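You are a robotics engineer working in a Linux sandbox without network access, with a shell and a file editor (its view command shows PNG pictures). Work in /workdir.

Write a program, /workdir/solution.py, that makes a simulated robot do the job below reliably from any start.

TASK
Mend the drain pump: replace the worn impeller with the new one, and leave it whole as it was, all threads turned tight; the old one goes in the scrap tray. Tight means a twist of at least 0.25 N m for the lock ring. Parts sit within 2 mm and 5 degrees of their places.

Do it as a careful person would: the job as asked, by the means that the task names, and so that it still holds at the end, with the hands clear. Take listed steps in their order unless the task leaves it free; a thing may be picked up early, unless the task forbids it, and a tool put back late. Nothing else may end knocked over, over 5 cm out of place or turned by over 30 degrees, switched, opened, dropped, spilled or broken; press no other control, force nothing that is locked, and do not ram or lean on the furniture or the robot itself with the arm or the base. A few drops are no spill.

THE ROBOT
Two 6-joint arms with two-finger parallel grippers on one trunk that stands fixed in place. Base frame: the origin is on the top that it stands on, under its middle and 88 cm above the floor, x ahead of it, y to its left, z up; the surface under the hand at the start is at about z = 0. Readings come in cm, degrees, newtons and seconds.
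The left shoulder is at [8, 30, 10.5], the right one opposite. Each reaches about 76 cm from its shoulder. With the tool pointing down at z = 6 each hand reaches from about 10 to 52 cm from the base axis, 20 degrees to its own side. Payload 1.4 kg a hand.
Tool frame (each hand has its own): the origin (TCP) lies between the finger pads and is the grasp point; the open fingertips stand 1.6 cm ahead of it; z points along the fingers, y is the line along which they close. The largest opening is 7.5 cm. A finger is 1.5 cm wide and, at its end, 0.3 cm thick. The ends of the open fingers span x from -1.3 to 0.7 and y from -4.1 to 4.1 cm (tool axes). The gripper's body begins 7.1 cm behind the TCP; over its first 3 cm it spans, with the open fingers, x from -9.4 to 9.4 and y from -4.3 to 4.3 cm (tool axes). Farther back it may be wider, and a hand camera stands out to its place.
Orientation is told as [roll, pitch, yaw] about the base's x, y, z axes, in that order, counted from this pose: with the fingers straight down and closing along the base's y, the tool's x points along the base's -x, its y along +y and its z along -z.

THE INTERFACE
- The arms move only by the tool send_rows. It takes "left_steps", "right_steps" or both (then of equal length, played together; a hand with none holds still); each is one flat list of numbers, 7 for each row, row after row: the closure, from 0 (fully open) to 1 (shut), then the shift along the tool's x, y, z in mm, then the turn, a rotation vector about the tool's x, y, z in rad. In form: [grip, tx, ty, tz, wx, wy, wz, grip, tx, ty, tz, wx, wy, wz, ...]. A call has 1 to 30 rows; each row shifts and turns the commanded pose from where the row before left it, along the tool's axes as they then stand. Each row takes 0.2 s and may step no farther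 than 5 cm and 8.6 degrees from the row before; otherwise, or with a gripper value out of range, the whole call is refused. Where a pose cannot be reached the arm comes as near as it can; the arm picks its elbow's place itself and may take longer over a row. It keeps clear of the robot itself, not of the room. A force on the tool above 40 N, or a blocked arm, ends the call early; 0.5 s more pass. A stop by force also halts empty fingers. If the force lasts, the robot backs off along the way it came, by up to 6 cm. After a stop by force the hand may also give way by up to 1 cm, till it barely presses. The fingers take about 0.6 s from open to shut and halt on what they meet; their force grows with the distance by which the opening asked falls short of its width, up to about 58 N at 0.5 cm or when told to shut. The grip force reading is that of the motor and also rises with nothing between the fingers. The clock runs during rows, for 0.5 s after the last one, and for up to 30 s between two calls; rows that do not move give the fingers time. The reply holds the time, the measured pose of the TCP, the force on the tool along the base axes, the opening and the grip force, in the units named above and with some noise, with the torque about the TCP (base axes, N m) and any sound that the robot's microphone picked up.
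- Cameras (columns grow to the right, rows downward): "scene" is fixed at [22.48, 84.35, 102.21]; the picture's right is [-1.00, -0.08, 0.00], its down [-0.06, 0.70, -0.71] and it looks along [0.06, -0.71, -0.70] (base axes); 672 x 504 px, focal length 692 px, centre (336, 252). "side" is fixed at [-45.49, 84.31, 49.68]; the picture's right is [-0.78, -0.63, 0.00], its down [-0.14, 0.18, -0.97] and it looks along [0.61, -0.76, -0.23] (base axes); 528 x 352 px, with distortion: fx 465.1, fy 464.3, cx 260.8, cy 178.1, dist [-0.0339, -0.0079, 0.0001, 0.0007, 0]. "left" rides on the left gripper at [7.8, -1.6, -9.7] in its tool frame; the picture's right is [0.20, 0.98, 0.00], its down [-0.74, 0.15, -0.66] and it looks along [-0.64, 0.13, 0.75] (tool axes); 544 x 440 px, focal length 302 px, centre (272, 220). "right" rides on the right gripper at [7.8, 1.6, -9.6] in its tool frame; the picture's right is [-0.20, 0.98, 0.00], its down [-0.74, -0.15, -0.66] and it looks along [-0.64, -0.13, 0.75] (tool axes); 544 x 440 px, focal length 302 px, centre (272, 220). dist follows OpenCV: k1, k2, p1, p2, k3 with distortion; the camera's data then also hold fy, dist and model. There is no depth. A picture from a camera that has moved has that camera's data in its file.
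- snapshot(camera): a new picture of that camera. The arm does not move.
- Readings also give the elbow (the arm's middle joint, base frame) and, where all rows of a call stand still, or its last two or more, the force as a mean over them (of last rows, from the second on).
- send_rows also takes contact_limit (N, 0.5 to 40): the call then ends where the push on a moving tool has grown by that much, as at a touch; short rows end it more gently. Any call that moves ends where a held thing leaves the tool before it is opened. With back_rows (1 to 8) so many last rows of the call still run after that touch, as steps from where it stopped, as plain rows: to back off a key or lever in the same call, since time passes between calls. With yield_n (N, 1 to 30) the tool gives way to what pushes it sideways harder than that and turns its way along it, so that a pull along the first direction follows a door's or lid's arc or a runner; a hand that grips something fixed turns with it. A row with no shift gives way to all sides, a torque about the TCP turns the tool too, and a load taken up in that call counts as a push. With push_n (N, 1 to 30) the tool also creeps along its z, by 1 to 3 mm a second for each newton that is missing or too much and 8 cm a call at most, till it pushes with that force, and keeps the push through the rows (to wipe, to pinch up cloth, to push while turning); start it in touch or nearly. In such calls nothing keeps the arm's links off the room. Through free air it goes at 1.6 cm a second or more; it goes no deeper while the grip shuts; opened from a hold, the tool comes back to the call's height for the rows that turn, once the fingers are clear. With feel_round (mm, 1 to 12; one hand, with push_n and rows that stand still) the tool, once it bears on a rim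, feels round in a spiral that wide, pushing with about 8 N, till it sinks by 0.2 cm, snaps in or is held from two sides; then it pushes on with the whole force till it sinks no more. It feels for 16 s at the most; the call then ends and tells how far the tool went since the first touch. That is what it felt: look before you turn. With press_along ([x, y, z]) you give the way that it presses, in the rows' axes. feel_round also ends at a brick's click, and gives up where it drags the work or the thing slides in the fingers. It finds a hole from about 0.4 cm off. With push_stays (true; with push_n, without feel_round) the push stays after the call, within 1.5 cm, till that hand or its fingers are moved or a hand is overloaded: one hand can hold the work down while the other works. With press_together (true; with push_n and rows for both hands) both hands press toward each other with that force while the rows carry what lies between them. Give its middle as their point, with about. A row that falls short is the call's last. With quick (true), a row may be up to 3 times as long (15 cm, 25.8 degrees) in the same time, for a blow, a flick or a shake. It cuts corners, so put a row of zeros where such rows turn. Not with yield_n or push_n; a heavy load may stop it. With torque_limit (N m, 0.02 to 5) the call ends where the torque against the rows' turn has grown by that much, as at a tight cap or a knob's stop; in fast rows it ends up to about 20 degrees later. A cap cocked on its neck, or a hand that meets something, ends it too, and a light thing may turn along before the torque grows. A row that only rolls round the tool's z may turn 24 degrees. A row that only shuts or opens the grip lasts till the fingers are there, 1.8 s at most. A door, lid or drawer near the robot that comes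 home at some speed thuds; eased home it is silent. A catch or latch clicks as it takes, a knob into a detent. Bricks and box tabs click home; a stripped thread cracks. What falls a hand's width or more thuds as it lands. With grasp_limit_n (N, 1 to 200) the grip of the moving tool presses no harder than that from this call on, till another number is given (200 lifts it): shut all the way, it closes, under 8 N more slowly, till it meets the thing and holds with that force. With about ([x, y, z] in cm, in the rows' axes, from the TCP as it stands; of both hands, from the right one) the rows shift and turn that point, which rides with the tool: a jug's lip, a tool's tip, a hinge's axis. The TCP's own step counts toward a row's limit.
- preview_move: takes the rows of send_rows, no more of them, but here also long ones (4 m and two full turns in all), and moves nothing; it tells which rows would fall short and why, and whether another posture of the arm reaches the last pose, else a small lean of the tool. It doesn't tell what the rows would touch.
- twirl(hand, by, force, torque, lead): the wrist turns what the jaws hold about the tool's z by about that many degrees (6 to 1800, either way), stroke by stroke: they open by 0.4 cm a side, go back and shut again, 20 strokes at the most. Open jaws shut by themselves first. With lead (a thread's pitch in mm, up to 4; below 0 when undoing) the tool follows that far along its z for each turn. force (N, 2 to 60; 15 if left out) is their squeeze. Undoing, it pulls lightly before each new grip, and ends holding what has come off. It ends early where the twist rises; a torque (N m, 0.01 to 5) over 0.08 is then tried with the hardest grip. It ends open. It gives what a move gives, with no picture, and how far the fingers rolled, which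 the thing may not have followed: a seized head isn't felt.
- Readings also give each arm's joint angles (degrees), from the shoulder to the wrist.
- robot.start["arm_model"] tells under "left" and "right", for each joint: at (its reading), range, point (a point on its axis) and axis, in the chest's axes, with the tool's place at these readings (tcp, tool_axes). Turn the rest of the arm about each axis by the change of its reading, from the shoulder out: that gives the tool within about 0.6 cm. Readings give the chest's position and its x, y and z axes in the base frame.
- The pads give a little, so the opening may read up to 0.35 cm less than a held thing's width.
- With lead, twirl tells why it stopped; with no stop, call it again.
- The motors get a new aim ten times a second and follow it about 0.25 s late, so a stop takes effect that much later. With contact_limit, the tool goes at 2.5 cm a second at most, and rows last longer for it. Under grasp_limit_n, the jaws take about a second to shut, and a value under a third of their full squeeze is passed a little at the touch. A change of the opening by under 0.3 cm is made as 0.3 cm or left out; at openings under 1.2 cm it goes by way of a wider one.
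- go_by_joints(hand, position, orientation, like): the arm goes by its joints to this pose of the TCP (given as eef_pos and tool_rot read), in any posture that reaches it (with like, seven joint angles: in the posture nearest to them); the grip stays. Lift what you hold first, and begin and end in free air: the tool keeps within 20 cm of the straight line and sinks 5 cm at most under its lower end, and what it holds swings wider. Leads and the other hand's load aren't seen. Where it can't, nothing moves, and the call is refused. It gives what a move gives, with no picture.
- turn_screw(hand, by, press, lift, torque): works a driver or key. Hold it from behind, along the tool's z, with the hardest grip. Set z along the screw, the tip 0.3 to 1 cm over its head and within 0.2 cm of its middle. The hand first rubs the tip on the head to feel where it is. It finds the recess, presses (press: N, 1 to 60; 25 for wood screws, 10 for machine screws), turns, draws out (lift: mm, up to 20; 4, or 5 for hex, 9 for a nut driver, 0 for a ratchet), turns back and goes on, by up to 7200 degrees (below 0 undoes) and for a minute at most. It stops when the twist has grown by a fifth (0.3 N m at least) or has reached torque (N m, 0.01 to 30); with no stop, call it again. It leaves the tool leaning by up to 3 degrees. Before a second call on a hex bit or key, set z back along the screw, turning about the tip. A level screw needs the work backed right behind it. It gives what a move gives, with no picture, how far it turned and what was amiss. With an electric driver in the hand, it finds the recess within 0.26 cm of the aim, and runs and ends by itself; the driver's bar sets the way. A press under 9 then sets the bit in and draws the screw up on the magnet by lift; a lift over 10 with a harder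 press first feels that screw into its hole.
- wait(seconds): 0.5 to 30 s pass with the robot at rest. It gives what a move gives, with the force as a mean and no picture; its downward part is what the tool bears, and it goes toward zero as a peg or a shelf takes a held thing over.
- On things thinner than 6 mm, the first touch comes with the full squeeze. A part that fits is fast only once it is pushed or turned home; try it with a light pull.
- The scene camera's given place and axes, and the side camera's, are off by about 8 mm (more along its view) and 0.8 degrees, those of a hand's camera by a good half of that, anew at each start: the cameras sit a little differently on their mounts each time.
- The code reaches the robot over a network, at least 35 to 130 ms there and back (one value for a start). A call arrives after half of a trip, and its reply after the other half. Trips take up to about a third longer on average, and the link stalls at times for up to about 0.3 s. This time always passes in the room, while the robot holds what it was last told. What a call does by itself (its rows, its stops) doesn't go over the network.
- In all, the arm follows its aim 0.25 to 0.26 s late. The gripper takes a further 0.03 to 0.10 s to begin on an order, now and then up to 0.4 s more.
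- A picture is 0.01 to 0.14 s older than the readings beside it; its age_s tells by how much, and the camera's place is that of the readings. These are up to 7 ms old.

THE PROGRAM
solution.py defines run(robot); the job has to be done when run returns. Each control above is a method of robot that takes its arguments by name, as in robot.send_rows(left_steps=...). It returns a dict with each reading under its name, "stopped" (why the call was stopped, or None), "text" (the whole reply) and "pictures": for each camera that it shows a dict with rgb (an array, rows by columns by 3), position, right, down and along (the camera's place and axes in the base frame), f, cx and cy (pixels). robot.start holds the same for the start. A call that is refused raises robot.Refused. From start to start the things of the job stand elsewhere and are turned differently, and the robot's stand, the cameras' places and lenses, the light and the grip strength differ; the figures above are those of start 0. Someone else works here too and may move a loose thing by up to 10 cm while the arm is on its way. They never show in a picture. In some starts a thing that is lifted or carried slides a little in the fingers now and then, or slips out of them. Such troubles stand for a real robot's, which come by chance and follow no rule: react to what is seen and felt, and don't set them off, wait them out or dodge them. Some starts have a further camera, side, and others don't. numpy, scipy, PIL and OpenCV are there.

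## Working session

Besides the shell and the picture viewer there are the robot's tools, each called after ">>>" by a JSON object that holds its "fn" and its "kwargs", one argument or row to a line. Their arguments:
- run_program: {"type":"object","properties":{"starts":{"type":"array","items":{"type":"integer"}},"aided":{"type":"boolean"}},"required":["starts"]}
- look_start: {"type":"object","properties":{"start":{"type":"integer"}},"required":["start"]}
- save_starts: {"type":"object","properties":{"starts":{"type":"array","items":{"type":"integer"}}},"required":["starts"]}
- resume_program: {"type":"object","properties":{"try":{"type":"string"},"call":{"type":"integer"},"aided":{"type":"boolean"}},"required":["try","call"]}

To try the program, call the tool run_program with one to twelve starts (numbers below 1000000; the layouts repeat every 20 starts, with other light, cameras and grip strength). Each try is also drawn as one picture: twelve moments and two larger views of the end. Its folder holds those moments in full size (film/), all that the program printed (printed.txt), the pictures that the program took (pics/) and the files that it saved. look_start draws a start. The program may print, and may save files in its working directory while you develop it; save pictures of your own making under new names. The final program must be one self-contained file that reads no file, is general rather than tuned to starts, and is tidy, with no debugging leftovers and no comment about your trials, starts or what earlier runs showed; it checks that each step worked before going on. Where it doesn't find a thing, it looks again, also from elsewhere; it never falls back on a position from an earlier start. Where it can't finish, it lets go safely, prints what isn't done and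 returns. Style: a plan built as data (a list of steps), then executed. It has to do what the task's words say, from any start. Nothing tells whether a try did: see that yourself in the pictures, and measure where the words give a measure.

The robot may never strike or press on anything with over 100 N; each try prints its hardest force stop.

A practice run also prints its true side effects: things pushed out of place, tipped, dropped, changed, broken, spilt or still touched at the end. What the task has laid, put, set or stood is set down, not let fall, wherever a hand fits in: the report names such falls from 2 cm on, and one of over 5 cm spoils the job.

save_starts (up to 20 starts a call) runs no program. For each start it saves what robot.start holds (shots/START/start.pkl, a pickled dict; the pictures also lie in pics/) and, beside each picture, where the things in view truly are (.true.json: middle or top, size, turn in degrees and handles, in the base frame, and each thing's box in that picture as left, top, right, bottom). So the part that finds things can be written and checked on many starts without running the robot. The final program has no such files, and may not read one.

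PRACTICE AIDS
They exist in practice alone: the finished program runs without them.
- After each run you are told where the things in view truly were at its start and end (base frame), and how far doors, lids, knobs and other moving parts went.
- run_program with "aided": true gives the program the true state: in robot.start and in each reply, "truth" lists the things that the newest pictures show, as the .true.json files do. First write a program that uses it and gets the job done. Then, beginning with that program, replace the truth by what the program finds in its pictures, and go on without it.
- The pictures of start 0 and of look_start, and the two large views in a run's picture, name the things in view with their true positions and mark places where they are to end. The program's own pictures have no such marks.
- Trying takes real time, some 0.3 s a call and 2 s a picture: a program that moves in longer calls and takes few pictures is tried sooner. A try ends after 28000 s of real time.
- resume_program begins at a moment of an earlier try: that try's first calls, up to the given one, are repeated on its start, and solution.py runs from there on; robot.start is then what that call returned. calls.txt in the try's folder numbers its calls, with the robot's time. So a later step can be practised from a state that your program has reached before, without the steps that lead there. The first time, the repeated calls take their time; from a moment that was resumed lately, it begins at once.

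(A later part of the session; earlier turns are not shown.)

```bash
cd /workdir; sed -n 1,420p core.py
```

```text
"""Mend the drain pump: open it, scrap the worn impeller, fit the new one and close it tight.

The hand cameras do the measuring. Outline models of the fingers, the pump and its parts are
fitted to their pictures: the fingers tell where a camera sits, the pump where a hand truly is.
Lengths are in cm and angles in degrees; a pose is a 4 x 4 matrix.
"""
import itertools
import math
from collections import namedtuple
from contextlib import suppress
from dataclasses import dataclass
from functools import lru_cache

import cv2
import numpy as np
from numpy.linalg import inv, norm
from scipy.spatial.transform import Rotation


class Trouble(Exception):
    """A step that could not be done."""


# ---------------------------------------------------------------- geometry

def pose(rotation=np.eye(3), position=(0, 0, 0)):
    matrix = np.eye(4)
    matrix[:3, :3], matrix[:3, 3] = rotation, position
    return matrix


def shift(x=0.0, y=0.0, z=0.0):
    return pose(position=(x, y, z))


def turn(x=0.0, y=0.0, z=0.0):
    return pose(cv2.Rodrigues(np.radians(np.array([x, y, z], float)))[0])


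def turn_vector(matrix):
    return np.degrees(Rotation.from_matrix(matrix[:3, :3]).as_rotvec())


def carry(matrix, points):
    return np.asarray(points) @ matrix[:3, :3].T + matrix[:3, 3]


def lifted(matrix, height):
    return shift(z=height) @ matrix


def standing(position, heading=0.0):
    return shift(*position) @ turn(z=heading)


def slant(matrix):
    """The angle between a pose's z axis and the vertical."""
    return math.degrees(math.acos(np.clip(matrix[2, 2], -1, 1)))


def bearing(matrix):
    """The heading of a pose's x axis."""
    return math.degrees(math.atan2(matrix[1, 0], matrix[0, 0]))


def between(start, goal, share):
    spin = turn_vector(inv(start) @ goal) * share
    return pose((start @ turn(*spin))[:3, :3], start[:3, 3] + share * (goal[:3, 3] - start[:3, 3]))


def steps_between(start, goal, length, angle):
    return max(1, math.ceil(max(norm(goal[:3, 3] - start[:3, 3]) / length,
                                norm(turn_vector(inv(start) @ goal)) / angle)))


def ramp(value, low, high):
    return np.clip((value - low) / (high - low), 0, 1)


def grid(*axes):
    return np.stack(np.meshgrid(*axes, indexing="ij"), -1).reshape(-1, len(axes))


DOWN = turn(y=180)


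# ---------------------------------------------------------------- models

Piece = namedtuple("Piece", "points stuff measured", defaults=(True,))


@dataclass(eq=False)
class Part:
    """A part of the pump. Its frame has the origin in the middle of its foot and z up."""

    name: str
    pieces: list
    radius: float
    height: float
    seat: float  # height of its foot in the whole pump
    entry: float  # height of its foot where, coming down, it first meets the pump
    pinch: float  # height above its foot at which the fingers take it
    width: float  # its width there
    opening: float  # how far the fingers open for it


def lathe(*profile):
    """Points on a solid of revolution, from (radius, height) pairs."""
    angle = np.radians(np.arange(0, 360, 7.5))
    return np.vstack([np.c_[r * np.cos(angle), r * np.sin(angle), np.full(len(angle), z)] for r, z in profile])


def slab(half_x, half_y, corner, *profile):
    """Points on a box with round corners, from (inset, height) pairs."""
    angle = np.radians(np.arange(7.5, 360, 15))
    across = np.c_[np.cos(angle), np.sin(angle)]
    middles = np.sign(across) * [half_x - corner, half_y - corner]
    return np.vstack([np.c_[middles + (corner - inset) * across, np.full(len(angle), z)] for inset, z in profile])


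def spout(radius, start, end):
    return carry(shift(z=8.87) @ turn(x=90), lathe((radius, start), (radius, end)))


def placed(pieces, matrix, measured=True):
    return [Piece(carry(matrix, p.points), p.stuff, p.measured and measured) for p in pieces]


def fingers(gap):
    """The fingers and the gripper's body in the tool frame."""
    sections = [(1.6, -0.6, 0.58, 0.61, 0.01, 0.01, 0.29),
                (-1.0, -2.81, 1.05, 0.6, 0.05, 0.11, 0.73),
                (-5.5, -5.5, 0.5, 0.63, 0.25, 0.36, 2.59)]
    pieces = []
    for side in (-1, 1):
        cuts = [np.array([[far, gap / 2 + far_y, z], [near, gap / 2 + near_y, z],
                          [back, gap / 2 + thick, z], [0.6 * far, gap / 2 + thick, z]]) * [1, side, 1]
                for z, far, near, back, far_y, near_y, thick in sections]
        pieces += [Piece(np.vstack(pair), "dark") for pair in zip(cuts, cuts[1:])]
    return pieces + [Piece(grid((-4, 1.2), (-7, 7), (-5, -8)), "dark", False)]


def impeller(name, stuff):
    pieces = [Piece(lathe((1.725, 0), (1.725, 0.25)), stuff),
              Piece(lathe((0.6, 0.25), (0.6, 2.4)), stuff),
              Piece(lathe((0.6, 2.4), (0.6, 3.35), (0.48, 3.5)), stuff)]
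    return Part(name, pieces, radius=1.7, height=3.5, seat=8.5, entry=10.9, pinch=2.7, width=1.2, opening=2.3)


WORN = impeller("worn impeller", "brown")
NEW = impeller("new impeller", "white")
TRAP = Part("coin trap",
            [Piece(lathe((1.85, 0), (1.85, 0.6)), "blue", False),
             Piece(lathe((2.36, 0.6), (2.36, 0.9)), "blue"),
             Piece(lathe((1.16, 0.9), (1.16, 2.45), (1.0, 2.6)), "blue")],
            radius=2.35, height=2.6, seat=10.3, entry=10.9, pinch=2.05, width=2.3, opening=4.2)
COVER = Part("inlet cover",
             [Piece(lathe((2.35, 0), (2.35, 0.3)), "white"),
              Piece(lathe((1.64, 0.3), (1.64, 3.3), (1.5, 3.6)), "white"),
              Piece(lathe((1.26, 3.6)), "bore")],
             radius=2.35, height=3.6, seat=11.2, entry=12.9, pinch=2.0, width=3.2, opening=5.0)
RING = Part("lock ring", [Piece(lathe((2.88, 0), (2.95, 2.0)), "yellow")],
            radius=2.95, height=2.0, seat=10.0, entry=14.8, pinch=1.2, width=5.85, opening=7.5)
PITCH, THREAD = 0.3, 0.6
SHADED_MOUTH = [Piece(grid((0.1, 2.2), (-2, 2), (3.3, 3.6)), "dark", False)]  # of the cover, in the hand's shadow
TUBE_ABOVE_RING = [Piece(lathe((1.64, 1.4), (1.64, 3.3), (1.5, 3.6)), "white"), COVER.pieces[2]]

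RIM = 10.9
BOARD_TOP, BOARD_X, BOARD_Y = 0.9, (-12.5, 14.5), (-30.0, 30.0)
PUMP = [Piece(slab(5.5, 7.0, 0.25, (0.15, 0.95), (0, 1.1), (0, 2.2), (0.15, 2.4)), "plate"),
        Piece(grid((-2, 2), (2.5, 5.7), (2.6, 6.2)), "coil", False),
        Piece(grid((-2.6, 2.6), (-3.1, 3.1), (2.1, 6.3)), "dark", False),
        Piece(spout(0.75, 2.0, 5.63), "dark"),
        Piece(spout(0.84, 4.94, 5.23), "dark"),
        Piece(lathe((2.45, 7.9), (2.45, 10.85)), "dark")]
PUMP_BOXES = [((-6.4, -7.9, 0), (6.4, 7.9, 2.4)), ((-2.7, -3.2, 0), (2.7, 6.7, 6.4)),
              ((-0.9, -5.7, 8), (0.9, 0, 9.7)), ((-2.6, -2.6, 0), (2.6, 2.6, 14.8))]
TRAY = [Piece(slab(4.25, 5.5, 0.9, (0.2, 0), (0, 0.3), (0, 2.2)), "red")]
TRAY_FLOOR = 0.4


def likeness(colour, stuff):
    """How much colours look like a material, from 0 to 1."""
    red, green, blue = np.moveaxis(colour, -1, 0)
    light = np.maximum(np.maximum(red, green), blue) + 0.02
    warm = (red - blue) / light
    if stuff == "dark":
        return ramp(light, 0.48, 0.3) * ramp(abs(red - blue), 0.17, 0.1)
    if stuff == "bore":
        return ramp(light, 0.7, 0.3)
    if stuff == "plate":
        return ramp(warm, 0.06, -0.15) * ramp(light, 0.1, 0.2)
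    if stuff == "yellow":
        return ramp((green - blue) / light, 0.2, 0.6) * ramp(green / light, 0.6, 0.72)
    if stuff == "white":  # in glare all colours pale, so there a little warmth counts for more
        return ramp(abs(warm * (1 + 2.2 * np.maximum(light - 0.7, 0)) - 0.03), 0.3, 0.03) * ramp(light, 0.2, 0.36)
    if stuff == "blue":
        return ramp(warm, -0.12, -0.35) * ramp((blue - green) / light, 0.1, 0.22) * ramp(light, 0.08, 0.16)
    if stuff == "red":
        return ramp((red - green) / light, 0.3, 0.55)
    return (ramp(warm, 0.12, 0.28) * ramp((red - green) / light, 0.45, 0.3)
            * ramp(light, 0.1, 0.2) * ramp(light, 0.72, 0.5))


# ---------------------------------------------------------------- seeing

Fit = namedtuple("Fit", "pose support share")


class View:
    """One picture, with the means to find and fit outline models in it (all in the camera's frame)."""

    def __init__(self, picture, gains=1.0):
        self.rgb = (np.asarray(picture["rgb"]) / 255 * gains).astype(np.float32)
        self.size = np.array(self.rgb.shape[1::-1])
        self.focal, self.centre = picture["f"], np.array([picture["cx"], picture["cy"]]) - 0.5
        axes = np.array([picture["right"], picture["down"], picture["along"]]).T
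        self.camera = pose(Rotation.from_matrix(axes).as_matrix(), picture["position"])
        self.maps = {}

    def pixels(self, points):
        return self.centre + self.focal * points[..., :2] / np.maximum(points[..., 2:], 0.5)

    def paint(self, pieces):
        """Which piece shows at each pixel (later ones lie in front), and each piece's hull."""
        shown, hulls = np.full(self.rgb.shape[:2], -1, np.int16), []
        for number, piece in enumerate(pieces):
            pixels = np.clip(self.pixels(piece.points), -2000, 2000)
            hull = cv2.convexHull(pixels.astype(np.float32), returnPoints=False)[:, 0]
            cv2.fillConvexPoly(shown, np.round(pixels[hull] * 16).astype(np.int32), number, shift=4)
            hulls.append(hull)
        return shown, hulls

    def colours(self, pieces, before=()):
        """The colours of the pixels that lie well inside the pieces' outline."""
        shown = self.paint([*pieces, *before])[0]
        return self.rgb[cv2.erode(((shown >= 0) & (shown < len(pieces))).astype(np.uint8), np.ones((9, 9))) > 0]

    def outline(self, pieces):
        """Points along the visible outlines, their outward normals in the picture, and their materials."""
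        shown, hulls = self.paint(pieces)
        stuffs = np.array([piece.stuff for piece in pieces] + [""])
        found = [(np.zeros((0, 3)), np.zeros((0, 2)), stuffs[:0])]
        for number, (piece, hull) in enumerate(zip(pieces, hulls)):
            if not piece.measured or piece.points[:, 2].min() < 1.0:
                continue
            first, second = piece.points[hull], piece.points[np.roll(hull, -1)]
            edge = self.pixels(second) - self.pixels(first)
            length = norm(edge, axis=1) + 1e-9
            run = np.r_[0, np.cumsum(length)]
            stations = np.arange(0, run[-1], 3.0)
            index = np.searchsorted(run, stations, "right") - 1
            points = first[index] + ((stations - run[index]) / length[index])[:, None] * (second - first)[index]
            normals = edge[index, ::-1] * [1, -1] / length[index, None]
            pixels = self.pixels(points)
            keep = np.flatnonzero(((pixels > 5) & (pixels < self.size - 6)).all(1))
            inner, outer = (shown[tuple(np.round(pixels[keep] + d * normals[keep]).astype(int).T[::-1])]
                            for d in (-2, 3))
            keep = keep[(inner == number) & (outer < number) & (stuffs[outer] != piece.stuff)]
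            if piece.stuff == "bore":  # its far edge is lost in the hand's shadow
                keep = keep[normals[keep, 1] < 0]
            found.append((points[keep], normals[keep], np.full(len(keep), piece.stuff)))
        return [np.concatenate(column) for column in zip(*found)]

    def edges(self, pixels, normals, stuffs, reach):
        """How far along each normal its material truly ends, and how clear that edge is."""
        offsets = np.arange(-reach - 4, reach + 4.01, 0.5)
        along = (pixels[:, None] + offsets[:, None] * normals[:, None]).astype(np.float32)
        sideways = (normals[:, None, ::-1] * [1, -1]).astype(np.float32)
        colours = sum(cv2.remap(self.rgb, along + d * sideways, None, cv2.INTER_LINEAR,
                                borderMode=cv2.BORDER_REPLICATE) for d in (-1, 0, 1)) / 3
        total = np.zeros(colours.shape[:2])
        for stuff in set(stuffs):
            total[stuffs == stuff] = np.cumsum(likeness(colours[stuffs == stuff], stuff), 1)
        contrast = (2 * total[:, 7:-9] - total[:, 1:-15] - total[:, 13:-3]) / 6
        best, row = np.argmax(contrast - 0.3 * (offsets[8:-8] / reach) ** 2, 1), np.arange(len(pixels))
        near = colours[row[:, None], best[:, None] + np.arange(2, 15)]
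        slope = np.einsum("nkc,nc->nk", near[:, :-2] - near[:, 2:], near[:, :3].mean(1) - near[:, -3:].mean(1))
        slope = np.maximum(slope - 0.4 * slope.max(1, keepdims=True), 0) + 1e-9
        fine = slope @ np.arange(-2.5, 2.6, 0.5) / slope.sum(1)
        return offsets[8:-8][best] + fine, ramp(contrast[row, best], 0.12, 0.35)

    def fit(self, pieces, guess, spread, pivot=0.0, behind=(), before=(), reach=10):
        """The pose near `guess` that lays the pieces' outlines on the picture's edges.

        `spread` is the guess's uncertainty along and about its own axes, at height `pivot`.
        """
        prior, change, current = np.asarray(spread, float) ** -2, np.zeros(6), guess
        for window in np.round(np.geomspace(reach, 2.5, 6) * 2) / 2:
            points, normals, stuffs = self.outline([*behind, *placed(pieces, current), *before])
            if len(points) < 8:
                return Fit(guess, 0, 0.0)
            misses, trust = self.edges(self.pixels(points), normals, stuffs, window)
            slopes = self.focal / points[:, 2:] * np.c_[normals, -(normals * points[:, :2]).sum(1) / points[:, 2]]
            arms = points - carry(current, [0, 0, pivot])
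            rates = np.c_[slopes @ guess[:3, :3], np.radians(np.cross(arms, slopes)) @ guess[:3, :3]]
            step = np.zeros(6)
            for scale in np.geomspace(window / 2, max(window / 6, 0.6), 5):
                weight = trust / (1 + ((misses - rates @ step) / scale) ** 2) ** 2 / 1.5
                step = np.linalg.solve(rates.T @ (weight[:, None] * rates) + np.diag(prior),
                                       rates.T @ (weight * misses) - prior * change)
            change += step
            current = guess @ shift(*change[:3] + [0, 0, pivot]) @ turn(*change[3:]) @ shift(z=-pivot)
        support = float(trust[abs(misses - rates @ step) < 1.2].sum())
        return Fit(current, support, support / len(points))

    def scan(self, pieces, guess, offsets, before=()):
        """The best of the poses `guess` moved by `offsets`, by the contrast across the outline, with its score."""
        points, normals, stuffs = self.outline(placed(pieces, guess))
        if len(points) < 15:
            return guess, 0.0
        hidden, score = self.paint(before)[0] >= 0, np.zeros(len(offsets))
        for stuff in set(stuffs):
            if stuff not in self.maps:
                self.maps[stuff] = cv2.GaussianBlur(likeness(self.rgb, stuff), (0, 0), 1.5)
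            image = np.where(hidden, np.float32("nan"), self.maps[stuff])
            pixels = self.pixels(points[stuffs == stuff] + offsets[:, None])
            inner, outer = (cv2.remap(image, (pixels + d * normals[stuffs == stuff]).astype(np.float32), None,
                                      cv2.INTER_NEAREST, borderValue=math.nan) for d in (-3, 4))
            score += np.nansum(inner - outer, 1)
        best = np.argmax(score)
        return shift(*offsets[best]) @ guess, score[best] / max(len(points), 40)

    def search(self, pieces, frame, guesses, spread, span=2.5, pivot=0.0, behind=(), before=(), tries=3):
        """Fits, best first, from the likeliest places within `span` of the guesses, which are given in `frame`."""
        offsets = grid(*[np.linspace(-span, span, 19)] * 2) @ frame[:3, :2].T
        scans = sorted((self.scan(pieces, frame @ guess, offsets, before) for guess in guesses), key=lambda s: -s[1])
        fits = [self.fit(pieces, start, spread, pivot, behind, before, reach=12) for start, _ in scans[:tries]]
        return sorted(fits, key=lambda fit: -fit.support * fit.share)


# ---------------------------------------------------------------- moving

JOINTS = [0, 1, 3, 4, 5, 6]
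GIVE = np.array([0.41, 0.41, 0.41, 3.3, 3.3, 3.3])  # degrees by which a joint yields, per N and cm of lever per degree
FULL_GAP = 7.5
FINGER_COLOUR = np.array([1.0, 0.91, 0.81])


class Linkage:
    """An arm's kinematics."""

    def __init__(self, start, side):
        model, chest = start["arm_model"][side], np.array(start["chest position"])
        self.home = np.array(model["at"], float)[JOINTS]
        self.low, self.high = np.array(model["range"], float)[JOINTS].T
        self.low[1], self.high[2] = -34.0, 145.5  # folded further, the arm would meet itself
        self.low[2] = 15.0  # stretched further, it is hard to steer
        self.points, axes = np.array(model["point"])[JOINTS] + chest, np.array(model["axis"])[JOINTS]
        self.axes = axes / norm(axes, axis=1, keepdims=True)
        self.tool = pose(Rotation.from_matrix(np.array(model["tool_axes"]).T).as_matrix(), model["tcp"] + chest)

    def chain(self, angles):
        """The tool's pose, and its rates of shift and turn for each joint."""
        frame, axes, points = np.eye(4), [], []
        for axis, point, angle in zip(self.axes, self.points, angles - self.home):
            axes.append(frame[:3, :3] @ axis)
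            points.append(carry(frame, point))
            rotation = turn(*axis * angle)[:3, :3]
            frame = frame @ pose(rotation, point - rotation @ point)
        frame = frame @ self.tool
        return frame, np.c_[np.radians(np.cross(axes, frame[:3, 3] - points)), axes].T

    def solve(self, goal, angles):
        """Joint angles for a pose, or None."""
        for _ in range(30):
            frame, rates = self.chain(angles)
            miss = np.r_[goal[:3, 3] - frame[:3, 3], turn_vector(goal @ inv(frame))]
            if abs(miss).max() < 1e-3:
                return angles
            step = np.linalg.solve(rates.T @ rates + 1e-6 * np.eye(6), rates.T @ miss)
            angles = angles + step * min(1, 20 / abs(step).max())
        return None


class Friction:
    """How far the joints trail their aims: for each an offset and a dead band, learnt by a Kalman filter."""

    def __init__(self):
        self.state = np.c_[np.zeros(6), [0.3, 1.05, 0.95, 0.85, 0.6, 0.7]]
        self.doubt = np.tile(np.diag([0.0, 0.2 ** 2]), (6, 1, 1))
        self.restart()

    def restart(self):
        self.state[:, 0] = [0.0, -0.15, 0.0, -0.15, 0.0, 0.0]
        self.doubt = self.doubt * np.diag([0, 1]) + np.diag([0.4 ** 2, 0])

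    def lag(self, way):
        return self.state[:, 0] + way * self.state[:, 1]

    def learn(self, way, lag, moved):
        self.doubt = self.doubt + np.diag([0.04 ** 2, 0.015 ** 2])
        terms = np.c_[np.ones(6), way]
        shared = np.einsum("jab,jb->ja", self.doubt, terms)
        gain = shared * (moved / ((shared * terms).sum(1) + 0.22 ** 2))[:, None]
        self.state += gain * np.clip(lag - self.lag(way), -0.8, 0.8)[:, None]
        self.doubt -= gain[:, :, None] * shared[:, None, :]


class Arm:
    """An arm that moves to true poses, allowing for its joints' friction and its readings' errors."""

    def __init__(self, robot, side):
        self.robot, self.side, self.links = robot, side, Linkage(robot.start, side)
        self.bias, self.offset, self.angles = np.zeros(6), np.zeros(3), self.links.home
        self.opening, self.squeeze, self.calibrated, self.friction = FULL_GAP, 20, False, Friction()
        self.command = self.take(robot.start)
        self.mount = inv(View(robot.start["pictures"][side]).camera) @ self.command
        self.base, self.gains = self.links.points[0, :2], np.ones(3)
        self.inward = 1 if side == "right" else -1
        self.held = self.grasp = None
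        self.resting = True

    def take(self, reply):
        """Notes a reply's readings and returns the pose as read."""
        rotation = Rotation.from_euler("xyz", reply[self.side + "_tool_rot"], degrees=True).as_matrix()
        read = pose(rotation, reply[self.side + "_eef_pos"]) @ DOWN
        self.angles = self.links.solve(read, self.angles)
        self.gap, self.force = reply[self.side + "_finger_gap"], np.array(reply[self.side + "_ft_force"])
        self.torque, self.text = np.array(reply[self.side + "_torque"]), reply.get("text", "")
```

```bash
cd /workdir; sed -n 420,800p core.py
```

```text
        self.torque, self.text = np.array(reply[self.side + "_torque"]), reply.get("text", "")
        return read

    @property
    def tool(self):
        return shift(*self.offset) @ self.links.chain(self.angles + self.bias)[0]

    @property
    def eye(self):
        """The world as the hand's camera has it."""
        return self.mount @ inv(self.tool)

    @property
    def load(self):
        return self.tool @ self.grasp

    def correct(self, true):
        """Takes on a measured tool pose as errors of the wrist's joints and a shift."""
        for _ in range(3):
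            frame, rates = self.links.chain(self.angles + self.bias)
            self.bias[3:] += np.linalg.solve(rates[3:, 3:], turn_vector(true @ inv(frame)))
        self.offset += true[:3, 3] - self.tool[:3, 3]

    def heading(self, position):
        x, y = position[:2] - self.base
        return math.degrees(math.atan2(y, x))

    def angles_for(self, goal, near):
        angles = self.links.solve(shift(*-self.offset) @ goal, near + self.bias)
        return None if angles is None else angles - self.bias

    def reaches(self, *goals, margin=3.0):
        solutions = [self.angles_for(goal, self.links.home) for goal in goals]
        return all(angles is not None and np.all((angles > self.links.low + margin)
                                                 & (angles < self.links.high - margin)) for angles in solutions)

    def aloft(self, tool, height):
        """The pose raised to a height, leaning back as little as the arm needs to get there."""
        raised = lifted(tool, max(0.0, height - tool[2, 3]))
        frame = standing(raised[:3, 3], self.heading(raised[:3, 3]))
        for lean in np.arange(0, 45, 2.5):
            leaning = frame @ turn(y=-lean) @ inv(frame) @ raised
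            if self.reaches(leaning, margin=1.0):
                return leaning
        return raised

    def lookout(self, heading, tilt, reach=22.0):
        """A pose above the table, `heading` round from straight ahead toward the robot's middle."""
        return standing((*self.base, 16 + 0.25 * tilt), self.inward * heading) @ shift(reach) @ turn(y=-tilt) @ DOWN

    def send(self, rows, **options):
        """Plays rows and tells whether they were stopped."""
        closure = float(np.clip(1 - self.opening / FULL_GAP, 0, 1))
        for first in range(0, len(rows), 30):
            steps = [float(value) for row in rows[first:first + 30] for value in (closure, *row)]
            reply = self.robot.send_rows(**{self.side + "_steps": steps}, grasp_limit_n=self.squeeze, **options)
            read, stopped = self.take(reply), reply["stopped"] or "out of reach" in reply["text"]
            if stopped:
                self.command = read
                self.friction.restart()
            if self.held and ("left the tool" in self.text or self.gap < self.held.width - 0.6):
                part, self.held = self.held, None
                raise Trouble(f"the {part.name} slipped from the fingers")
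            if stopped:
                return True
        return False

    def row_to(self, goal):
        """The row that takes the commanded pose to `goal`. The robot leaves out minute steps, so these wait."""
        change = inv(self.command) @ goal
        move, spin = np.round(10 * change[:3, 3], 1), np.round(np.radians(turn_vector(change)), 3)
        move *= abs(move) > 0.25
        self.command = self.command @ shift(*move / 10) @ turn(*np.degrees(spin))
        return np.r_[move, spin]

    def follow(self, path, rest=2, touching=False, **options):
        """Moves through joint angles, leading each joint by its dead band, which moves in free air refine."""
        rows, lead, first, last = [], np.zeros(6), self.angles, self.angles
        for angles in path:
            lead, last = np.clip(lead + (angles - last) / 0.12, -1, 1), angles
            aim = np.clip(angles + self.friction.lag(lead), self.links.low, self.links.high)
            start, goal = self.command, self.links.chain(aim)[0]
            count = steps_between(start, goal, 4.5, 8.0)
            for step in range(count):
                rows.append(self.row_to(between(start, goal, (step + 1) / count)))
        stopped = self.send(rows + [np.zeros(6)] * rest, **options)
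        if rest and not touching and not stopped:
            moved = (abs(self.angles - first) > 0.2) & (abs(lead) == 1)
            self.friction.learn(lead, self.links.solve(self.command, aim) - self.angles, moved)
        return stopped

    def go(self, *goals, pace=2.5, spin=5.0, **options):
        """Moves the tool along straight lines through the poses."""
        if not self.reaches(goals[-1], margin=-1.5):
            raise Trouble(f"a pose is out of the {self.side} arm's reach")
        path, here = [self.angles], self.tool
        for goal in goals:
            count = steps_between(here, goal, pace, spin)
            for share in np.arange(1, count + 1) / count:
                if goal is goals[-1]:
                    share = (share + math.sin(share * math.pi / 2)) / 2
                path.append(self.angles_for(between(here, goal, share), path[-1]))
                if path[-1] is None:
                    raise Trouble(f"the {self.side} arm cannot reach a pose on its way")
            here = goal
        return self.follow(path[1:], **options)

    def bring(self, *places, **options):
        """Moves the held part through the poses."""
        return self.go(*[place @ inv(self.grasp) for place in places], **options)

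    def bear_down(self, angles, force):
        """Pushes straight down, aiming each joint as far beyond `angles` as the force will bend it back."""
        give = -self.links.chain(angles + self.bias)[1][2] * force * GIVE
        return self.follow([angles + give], rest=3, touching=True)

    def relax(self):
        """Stops pressing: aims at where the arm is."""
        self.follow([self.angles], rest=0)

    def grip(self, opening, squeeze=None):
        self.opening, self.squeeze = opening, squeeze or self.squeeze
        self.send([np.zeros(6)] * 3)

    def look(self):
        return View(self.robot.snapshot(camera=self.side)["pictures"][self.side], self.gains)

    def blinkers(self, load=True):
        """What the gripper and its load hide from the camera."""
        held = placed(self.held.pieces, self.grasp) if self.held and load else []
        return placed(held + fingers(self.gap), self.mount, measured=False)

    def calibrate(self):
        """Finds from the open fingers how the camera sits on the hand, and what colour cast it has."""
        view = self.look()
        offsets = grid(*[np.linspace(-1.6, 1.6, 33)] * 2, np.linspace(-2.7, 2.7, 19))
        start, _ = view.scan(fingers(self.gap), self.mount, offsets)
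        fit = view.fit(fingers(self.gap), start, [0.3, 0.3, 0.4, 0.25, 0.25, 0.25], pivot=1.0, reach=12)
        fit = view.fit(fingers(self.gap), fit.pose, [0.3, 0.3, 0.4, 0.1, 0.1, 0.1], pivot=1.0, reach=5)
        self.calibrated = fit.share > 0.5
        if self.calibrated:
            self.mount = fit.pose
            gains = (FINGER_COLOUR / view.colours(placed(fingers(self.gap)[:4], self.mount)).mean(0)) ** 0.7
            self.gains = gains / gains.mean()


# ---------------------------------------------------------------- the job

TRIES = 5
NUDGES = (0.0, 0.0, 0.2, -0.2, 0.0)  # how far beyond the pump's axis each try aims; a picture tells depth least well
PINCH_DEPTH = 0.9
BENT_ELBOW = 45.0
TWIST_AIM, TWIST_LEAST = 0.95, 0.75  # N m as read; the joints' friction and the rubbing cover take a part of it
RESTS = {"right": -20.0, "left": 35.0}  # how far to the left of the pump an idle hand waits
STROKE = (35.0, 145.0)  # headings of the hand, from the pump's x axis, between which the fingers miss the spout
STROKE_RISE = PITCH * (STROKE[1] - STROKE[0]) / 360


def holding(part, tilt):
    """The tool's pose in the frame of a part that it holds, leaning back by `tilt`."""
    return shift(z=part.pinch) @ turn(y=-tilt) @ DOWN @ shift(z=-PINCH_DEPTH)


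def centred(grasp):
    """A part's pose in the tool frame, once the closing fingers have drawn it to their middle and squared it up."""
    return shift(grasp[0, 3], 0, grasp[2, 3]) @ turn(y=math.degrees(math.atan2(grasp[0, 2], grasp[2, 2])))


@lru_cache(maxsize=None)
def hand_points(gap, swing):
    """Points on the fingers, gripper, camera and wrist motor in the tool frame, with the hand rolled by `swing`."""
    def box(low, high):
        return grid(*[np.linspace(a, b, 7) for a, b in zip(low, high)])

    share = np.linspace(0, 1, 4)[:, None, None]
    points = [(p.points[:4] + share * (p.points[4:] - p.points[:4])).reshape(-1, 3) for p in fingers(gap)[:4]]
    side = max(4.5, gap / 2 + 2.7)
    motor = carry(shift(-4.4) @ turn(z=swing), box((-11.1, -3.5, -21), (3.4, 3.5, -13)))
    return np.vstack([*points, box((-9.4, -side, -10), (0.8, side, -5.5)), box((7, -3, -12), (10.5, 3, -8.5)), motor])


class Job:
    """What is known of the scene, and the steps of the work. Each step can be taken up again where it failed."""

    def __init__(self, robot):
        self.right, self.left = Arm(robot, "right"), Arm(robot, "left")
        self.pump = self.tray = self.tight_height = None
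        self.stack = {part: part.seat for part in (WORN, TRAP, COVER, RING)}  # what is on the pump, and how high
        self.places = {}  # what stands about, and where
        self.setbacks = 0  # how often the present step has run into trouble

    # ---- keeping clear

    def other(self, arm):
        return self.left if arm is self.right else self.right

    def room(self, arm, points, but):
        """The least distance from the points to the other arm, the things about and the bounds of the board."""
        boxes = [(self.pump, low, high) for low, high in PUMP_BOXES]
        boxes += [(shift(*each.base), (-5.5, -5.5, 0), (5.5, 5.5, 25)) for each in (self.right, self.left)]
        boxes.append((self.pump @ shift(y=RESTS[self.other(arm).side]), (-40, -8, 12), (20, 8, 60)))
        if self.tray is not None and but is not WORN:
            boxes.append((self.tray, (-4.25, -5.5, 0), (4.25, 5.5, 2.2)))
        boxes += [(place, (-p.radius, -p.radius, 0), (p.radius, p.radius, p.height))
                  for p, place in self.places.items() if p is not but]
        x, y, z = carry(inv(self.pump), points).T
        distances = [(BOARD_X[1] + 2.5 + 0.45 * z - x).min(), (BOARD_Y[1] + 2 - abs(y)).min()]
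        for frame, low, high in boxes:
            local = carry(inv(frame), points)
            distances.append(norm(local - np.clip(local, low, high), axis=1).min())
        return min(distances)

    def travel(self, arm, goal):
        """Goes up, across and down to a pose, high enough for the hand and its load to pass over the pump."""
        arm.resting = True
        if not self.other(arm).resting:
            self.withdraw(self.other(arm))
        arm.resting = False
        tops = [height + part.height for part, height in self.stack.items()]
        if arm.held:
            height = max([RIM] + tops) + 1.8 + arm.grasp[2, 3]
        else:
            height = max([COVER.seat + COVER.height] + tops) + 3.3
        if arm.go(arm.aloft(arm.tool, height), arm.aloft(goal, height), goal, rest=3):
            raise Trouble(f"the {arm.side} arm was stopped on its way")

    def withdraw(self, arm):
        aside = arm.inward * (self.pump[1, 3] + RESTS[arm.side] - arm.base[1])
        self.travel(arm, arm.lookout(np.clip(math.degrees(aside / 20), 0, 25), 15, reach=20))
        arm.resting = True

    def part_room(self, arm, part, position):
        return self.room(arm, position + lathe((part.radius, 0.5)), but=part)

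    def hand_room(self, arm, part, place, hold):
        swing = round(bearing(place) - arm.heading(place[:3, 3]))
        return self.room(arm, carry(place @ hold, hand_points(part.opening, swing)), but=part)

    def approaches(self, arm, part, position, hold, least):
        """The ways for a hand to get at a part with room to spare, as a rating and the part's pose, turned to suit."""
        for swing in range(-90, 91, 30):
            place = standing(position, arm.heading(position) + swing)
            room = self.hand_room(arm, part, place, hold)
            if room > least:
                yield min(room, 2.5) - abs(swing) / 100, place

    def parking_spot(self, arm, part):
        """A free place on the board, handy for the arm and well within its reach."""
        spots = grid(np.arange(BOARD_X[0] + 3.5, BOARD_X[1] - 3), np.arange(-24, 25), [BOARD_TOP])
        hold, rated = self.hold(arm, part), []
        for position in carry(self.pump, spots):
            free = self.part_room(arm, part, position)
            way = norm(position - self.pump[:3, 3]) + norm(position[:2] - arm.base)
            if free > 1.0:
                rated += [(min(rating, free) - way / 25, place)
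                          for rating, place in self.approaches(arm, part, position, hold, least=0.8)]
        for _, place in sorted(rated, key=lambda entry: -entry[0]):
            if arm.reaches(place @ hold, margin=7.0):
                return place
        raise Trouble(f"there is no room for the {part.name}")

    def best_grasp(self, part):
        """The arm, the part's pose and the hold with which a standing part is best picked up."""
        position, rated = self.places[part][:3, 3], []
        for (rank, arm), lean in itertools.product(enumerate(self.arms_for(part)), (0, 10, -10, -20)):
            hold = self.hold(arm, part, lean)
            rated += [(min(rating, 1.2) + rating / 100 - 0.6 * rank - abs(lean - 3) / 12, arm, place, hold)
                      for rating, place in self.approaches(arm, part, position, hold, least=0.0)]
        for _, arm, place, hold in sorted(rated, key=lambda entry: -entry[0]):
            if arm.reaches(place @ hold):
                return arm, place, hold
        raise Trouble(f"no hand gets at the {part.name}")

    def over_pump(self, arm, height):
        return standing((*self.pump[:2, 3], height), arm.heading(self.pump[:3, 3]))

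    def hold(self, arm, part, lean=0.0):
        """How the hand takes a part: leaning back as far as it must to lift it over the pump, and `lean` more."""
        for tilt in np.arange(10.0, 46.0, 2.5):
            goal = self.over_pump(arm, part.entry + 2.2) @ holding(part, tilt)
            if arm.reaches(goal) and arm.angles_for(goal, arm.links.home)[2] > BENT_ELBOW:
                return holding(part, tilt + lean)
        raise Trouble(f"the {arm.side} hand does not reach over the pump")

    # ---- looking

    def pump_pieces(self):
        if not self.stack:
            return PUMP
        part, height = list(self.stack.items())[-1]
        pieces = PUMP + placed(part.pieces, shift(z=height), measured=part in (TRAP, COVER) or height == RING.seat)
        return pieces + placed(TUBE_ABOVE_RING, shift(z=COVER.seat)) if part is RING else pieces

    def survey(self, arm, *lookout):
        """A picture of the table from one of the hand's lookouts."""
        arm.opening = 0.0 if arm.held else FULL_GAP
        self.travel(arm, arm.lookout(*lookout))
        if not arm.calibrated:
            arm.calibrate()
        return arm.look()

    def sight_pump(self, arm, view=None):
        """Measures from the pump's outline where the hand truly is."""
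        view, pieces, before = view or arm.look(), self.pump_pieces(), arm.blinkers()
        fit = Fit(None, 0, 0)
        if arm.bias.any():
            fit = view.fit(pieces, arm.eye @ self.pump, [0.4, 0.4, 0.4, 0.7, 0.7, 0.7], pivot=11, before=before)
        if fit.share < 0.65:
            near = [self.pump @ shift(x, y) for x, y in grid((-5, 0, 5), (-5, 0, 5))]
            fit = max(fit, *view.search(pieces, arm.eye, near, [1, 1, 1.5, 3, 3, 3], pivot=11, before=before),
                      key=lambda f: f.support)
        if fit.share < 0.4 or fit.support < 50:
            raise Trouble("the pump is not where it was")
        arm.correct(self.pump @ inv(fit.pose) @ arm.mount)
        return view

    def sight_load(self, arm, view):
        """Measures how the held part sits between the fingers."""
        part, before = arm.held, arm.blinkers(load=False)
        if part is COVER:
            before += placed(SHADED_MOUTH, arm.mount @ arm.grasp)
        fit = view.fit(part.pieces, arm.mount @ arm.grasp, [0.2, 0.03, 0.2, 0.7, 1.5, 0.01], part.pinch, before=before)
        if fit.share < 0.55:
            slid = [arm.grasp @ shift(x, 0, z + part.pinch) @ turn(y=lean) @ shift(z=-part.pinch)
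                    for x, z, lean in grid((-0.4, 0, 0.4), (-0.6, 0, 0.4), (-20, -10, 0, 10, 20))]
            fit = max(fit, *view.search(part.pieces, arm.mount, slid, [0.3, 0.03, 0.3, 0.7, 6, 0.01], span=0.05,
                                        pivot=part.pinch, before=before, tries=5), key=lambda f: f.support * f.share)
        if fit.share > 0.45:
            arm.grasp = inv(arm.mount) @ fit.pose
        return fit

    def sight_seated(self, arm, part, view, least=0.4):
        """The pose of a part that is on the pump, or None."""
        pieces, before = part.pieces, arm.blinkers()
        if part in (WORN, NEW):  # only the stem shows well, and it looks larger against the dark housing
            pieces = placed(pieces[:2], np.eye(4), measured=False) + placed(pieces[2:], np.diag([1.11, 1.11, 1.025, 1]))
        if part is RING:
            before = placed(TUBE_ABOVE_RING, arm.eye @ lifted(self.pump, COVER.seat), measured=False) + before
        fits = [view.fit(pieces, arm.eye @ lifted(self.pump, height), [0.07, 0.07, 0.5, 2, 2, 0.01],
                         pivot=part.height / 2, before=before)
                for height in np.arange(part.seat, part.seat + 2.2, 0.5)]
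        fit = max(fits, key=lambda f: f.support)
        return inv(arm.eye) @ fit.pose if fit.share > least else None

    def sight_loose(self, arm, part, view, guesses, least=0.5):
        """The pose of a part that stands near one of the guesses, and not where another one does, or None."""
        before = placed(PUMP[1:], arm.eye @ self.pump, measured=False) + arm.blinkers()
        for fit in view.search(part.pieces, arm.eye, guesses, [1, 1, 0.4, 1.5, 1.5, 0.01], pivot=part.pinch,
                               before=before):
            place = inv(arm.eye) @ fit.pose
            taken = any(norm((place - spot)[:2, 3]) < part.radius + other.radius - 1.5
                        for other, spot in self.places.items() if other is not part)
            if fit.share > least and fit.support > 14 and abs(place[2, 3] - guesses[0][2, 3]) < 2 and not taken:
                return place
        return None

    def sight_tray(self, arm, view, spots):
        """Tells whether the tray stands near one of the spots, and notes where."""
        guesses = [spot @ turn(z=yaw) for spot in spots for yaw in (-60, -30, 0, 30, 60, 90)]
        fit = view.search(TRAY, arm.eye, guesses, [2, 2, 0.3, 0.7, 0.7, 15], before=arm.blinkers())[0]
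        if fit.share < 0.55 or fit.support < 50:
            return False
        self.tray = inv(arm.eye) @ fit.pose
        return True

    def board_grid(self):
        spots = grid(np.arange(BOARD_X[0] + 1, BOARD_X[1] + 2, 5), np.arange(BOARD_Y[0], BOARD_Y[1] + 1, 5))
        return [self.pump @ shift(x, y, BOARD_TOP) for x, y in spots]

    def find_pump(self):
        arm = self.right
        top = placed(RING.pieces, shift(z=RING.seat)) + placed(TUBE_ABOVE_RING, shift(z=COVER.seat))
        spots = [shift(x, y) for x, y in grid(np.arange(17, 48, 5), np.arange(-30, 16, 5))]
        for heading in (48, 25, 65):
            view = self.survey(arm, heading, 22)
            fit = view.search(top, arm.eye, spots, [2, 2, 1, 3, 3, 0.01], pivot=12, before=arm.blinkers())[0]
            x, y, _ = carry(inv(arm.eye) @ fit.pose, [0, 0, 12])
            turns = [standing((x, y, 0), yaw) for yaw in range(0, 360, 10)]
            fit = view.search(self.pump_pieces(), arm.eye, turns, [1.5, 1.5, 1.5, 4, 4, 6], span=1.5, pivot=8,
                              before=arm.blinkers(), tries=5)[0]
            if arm.calibrated and fit.share > 0.55 and fit.support > 120:
```

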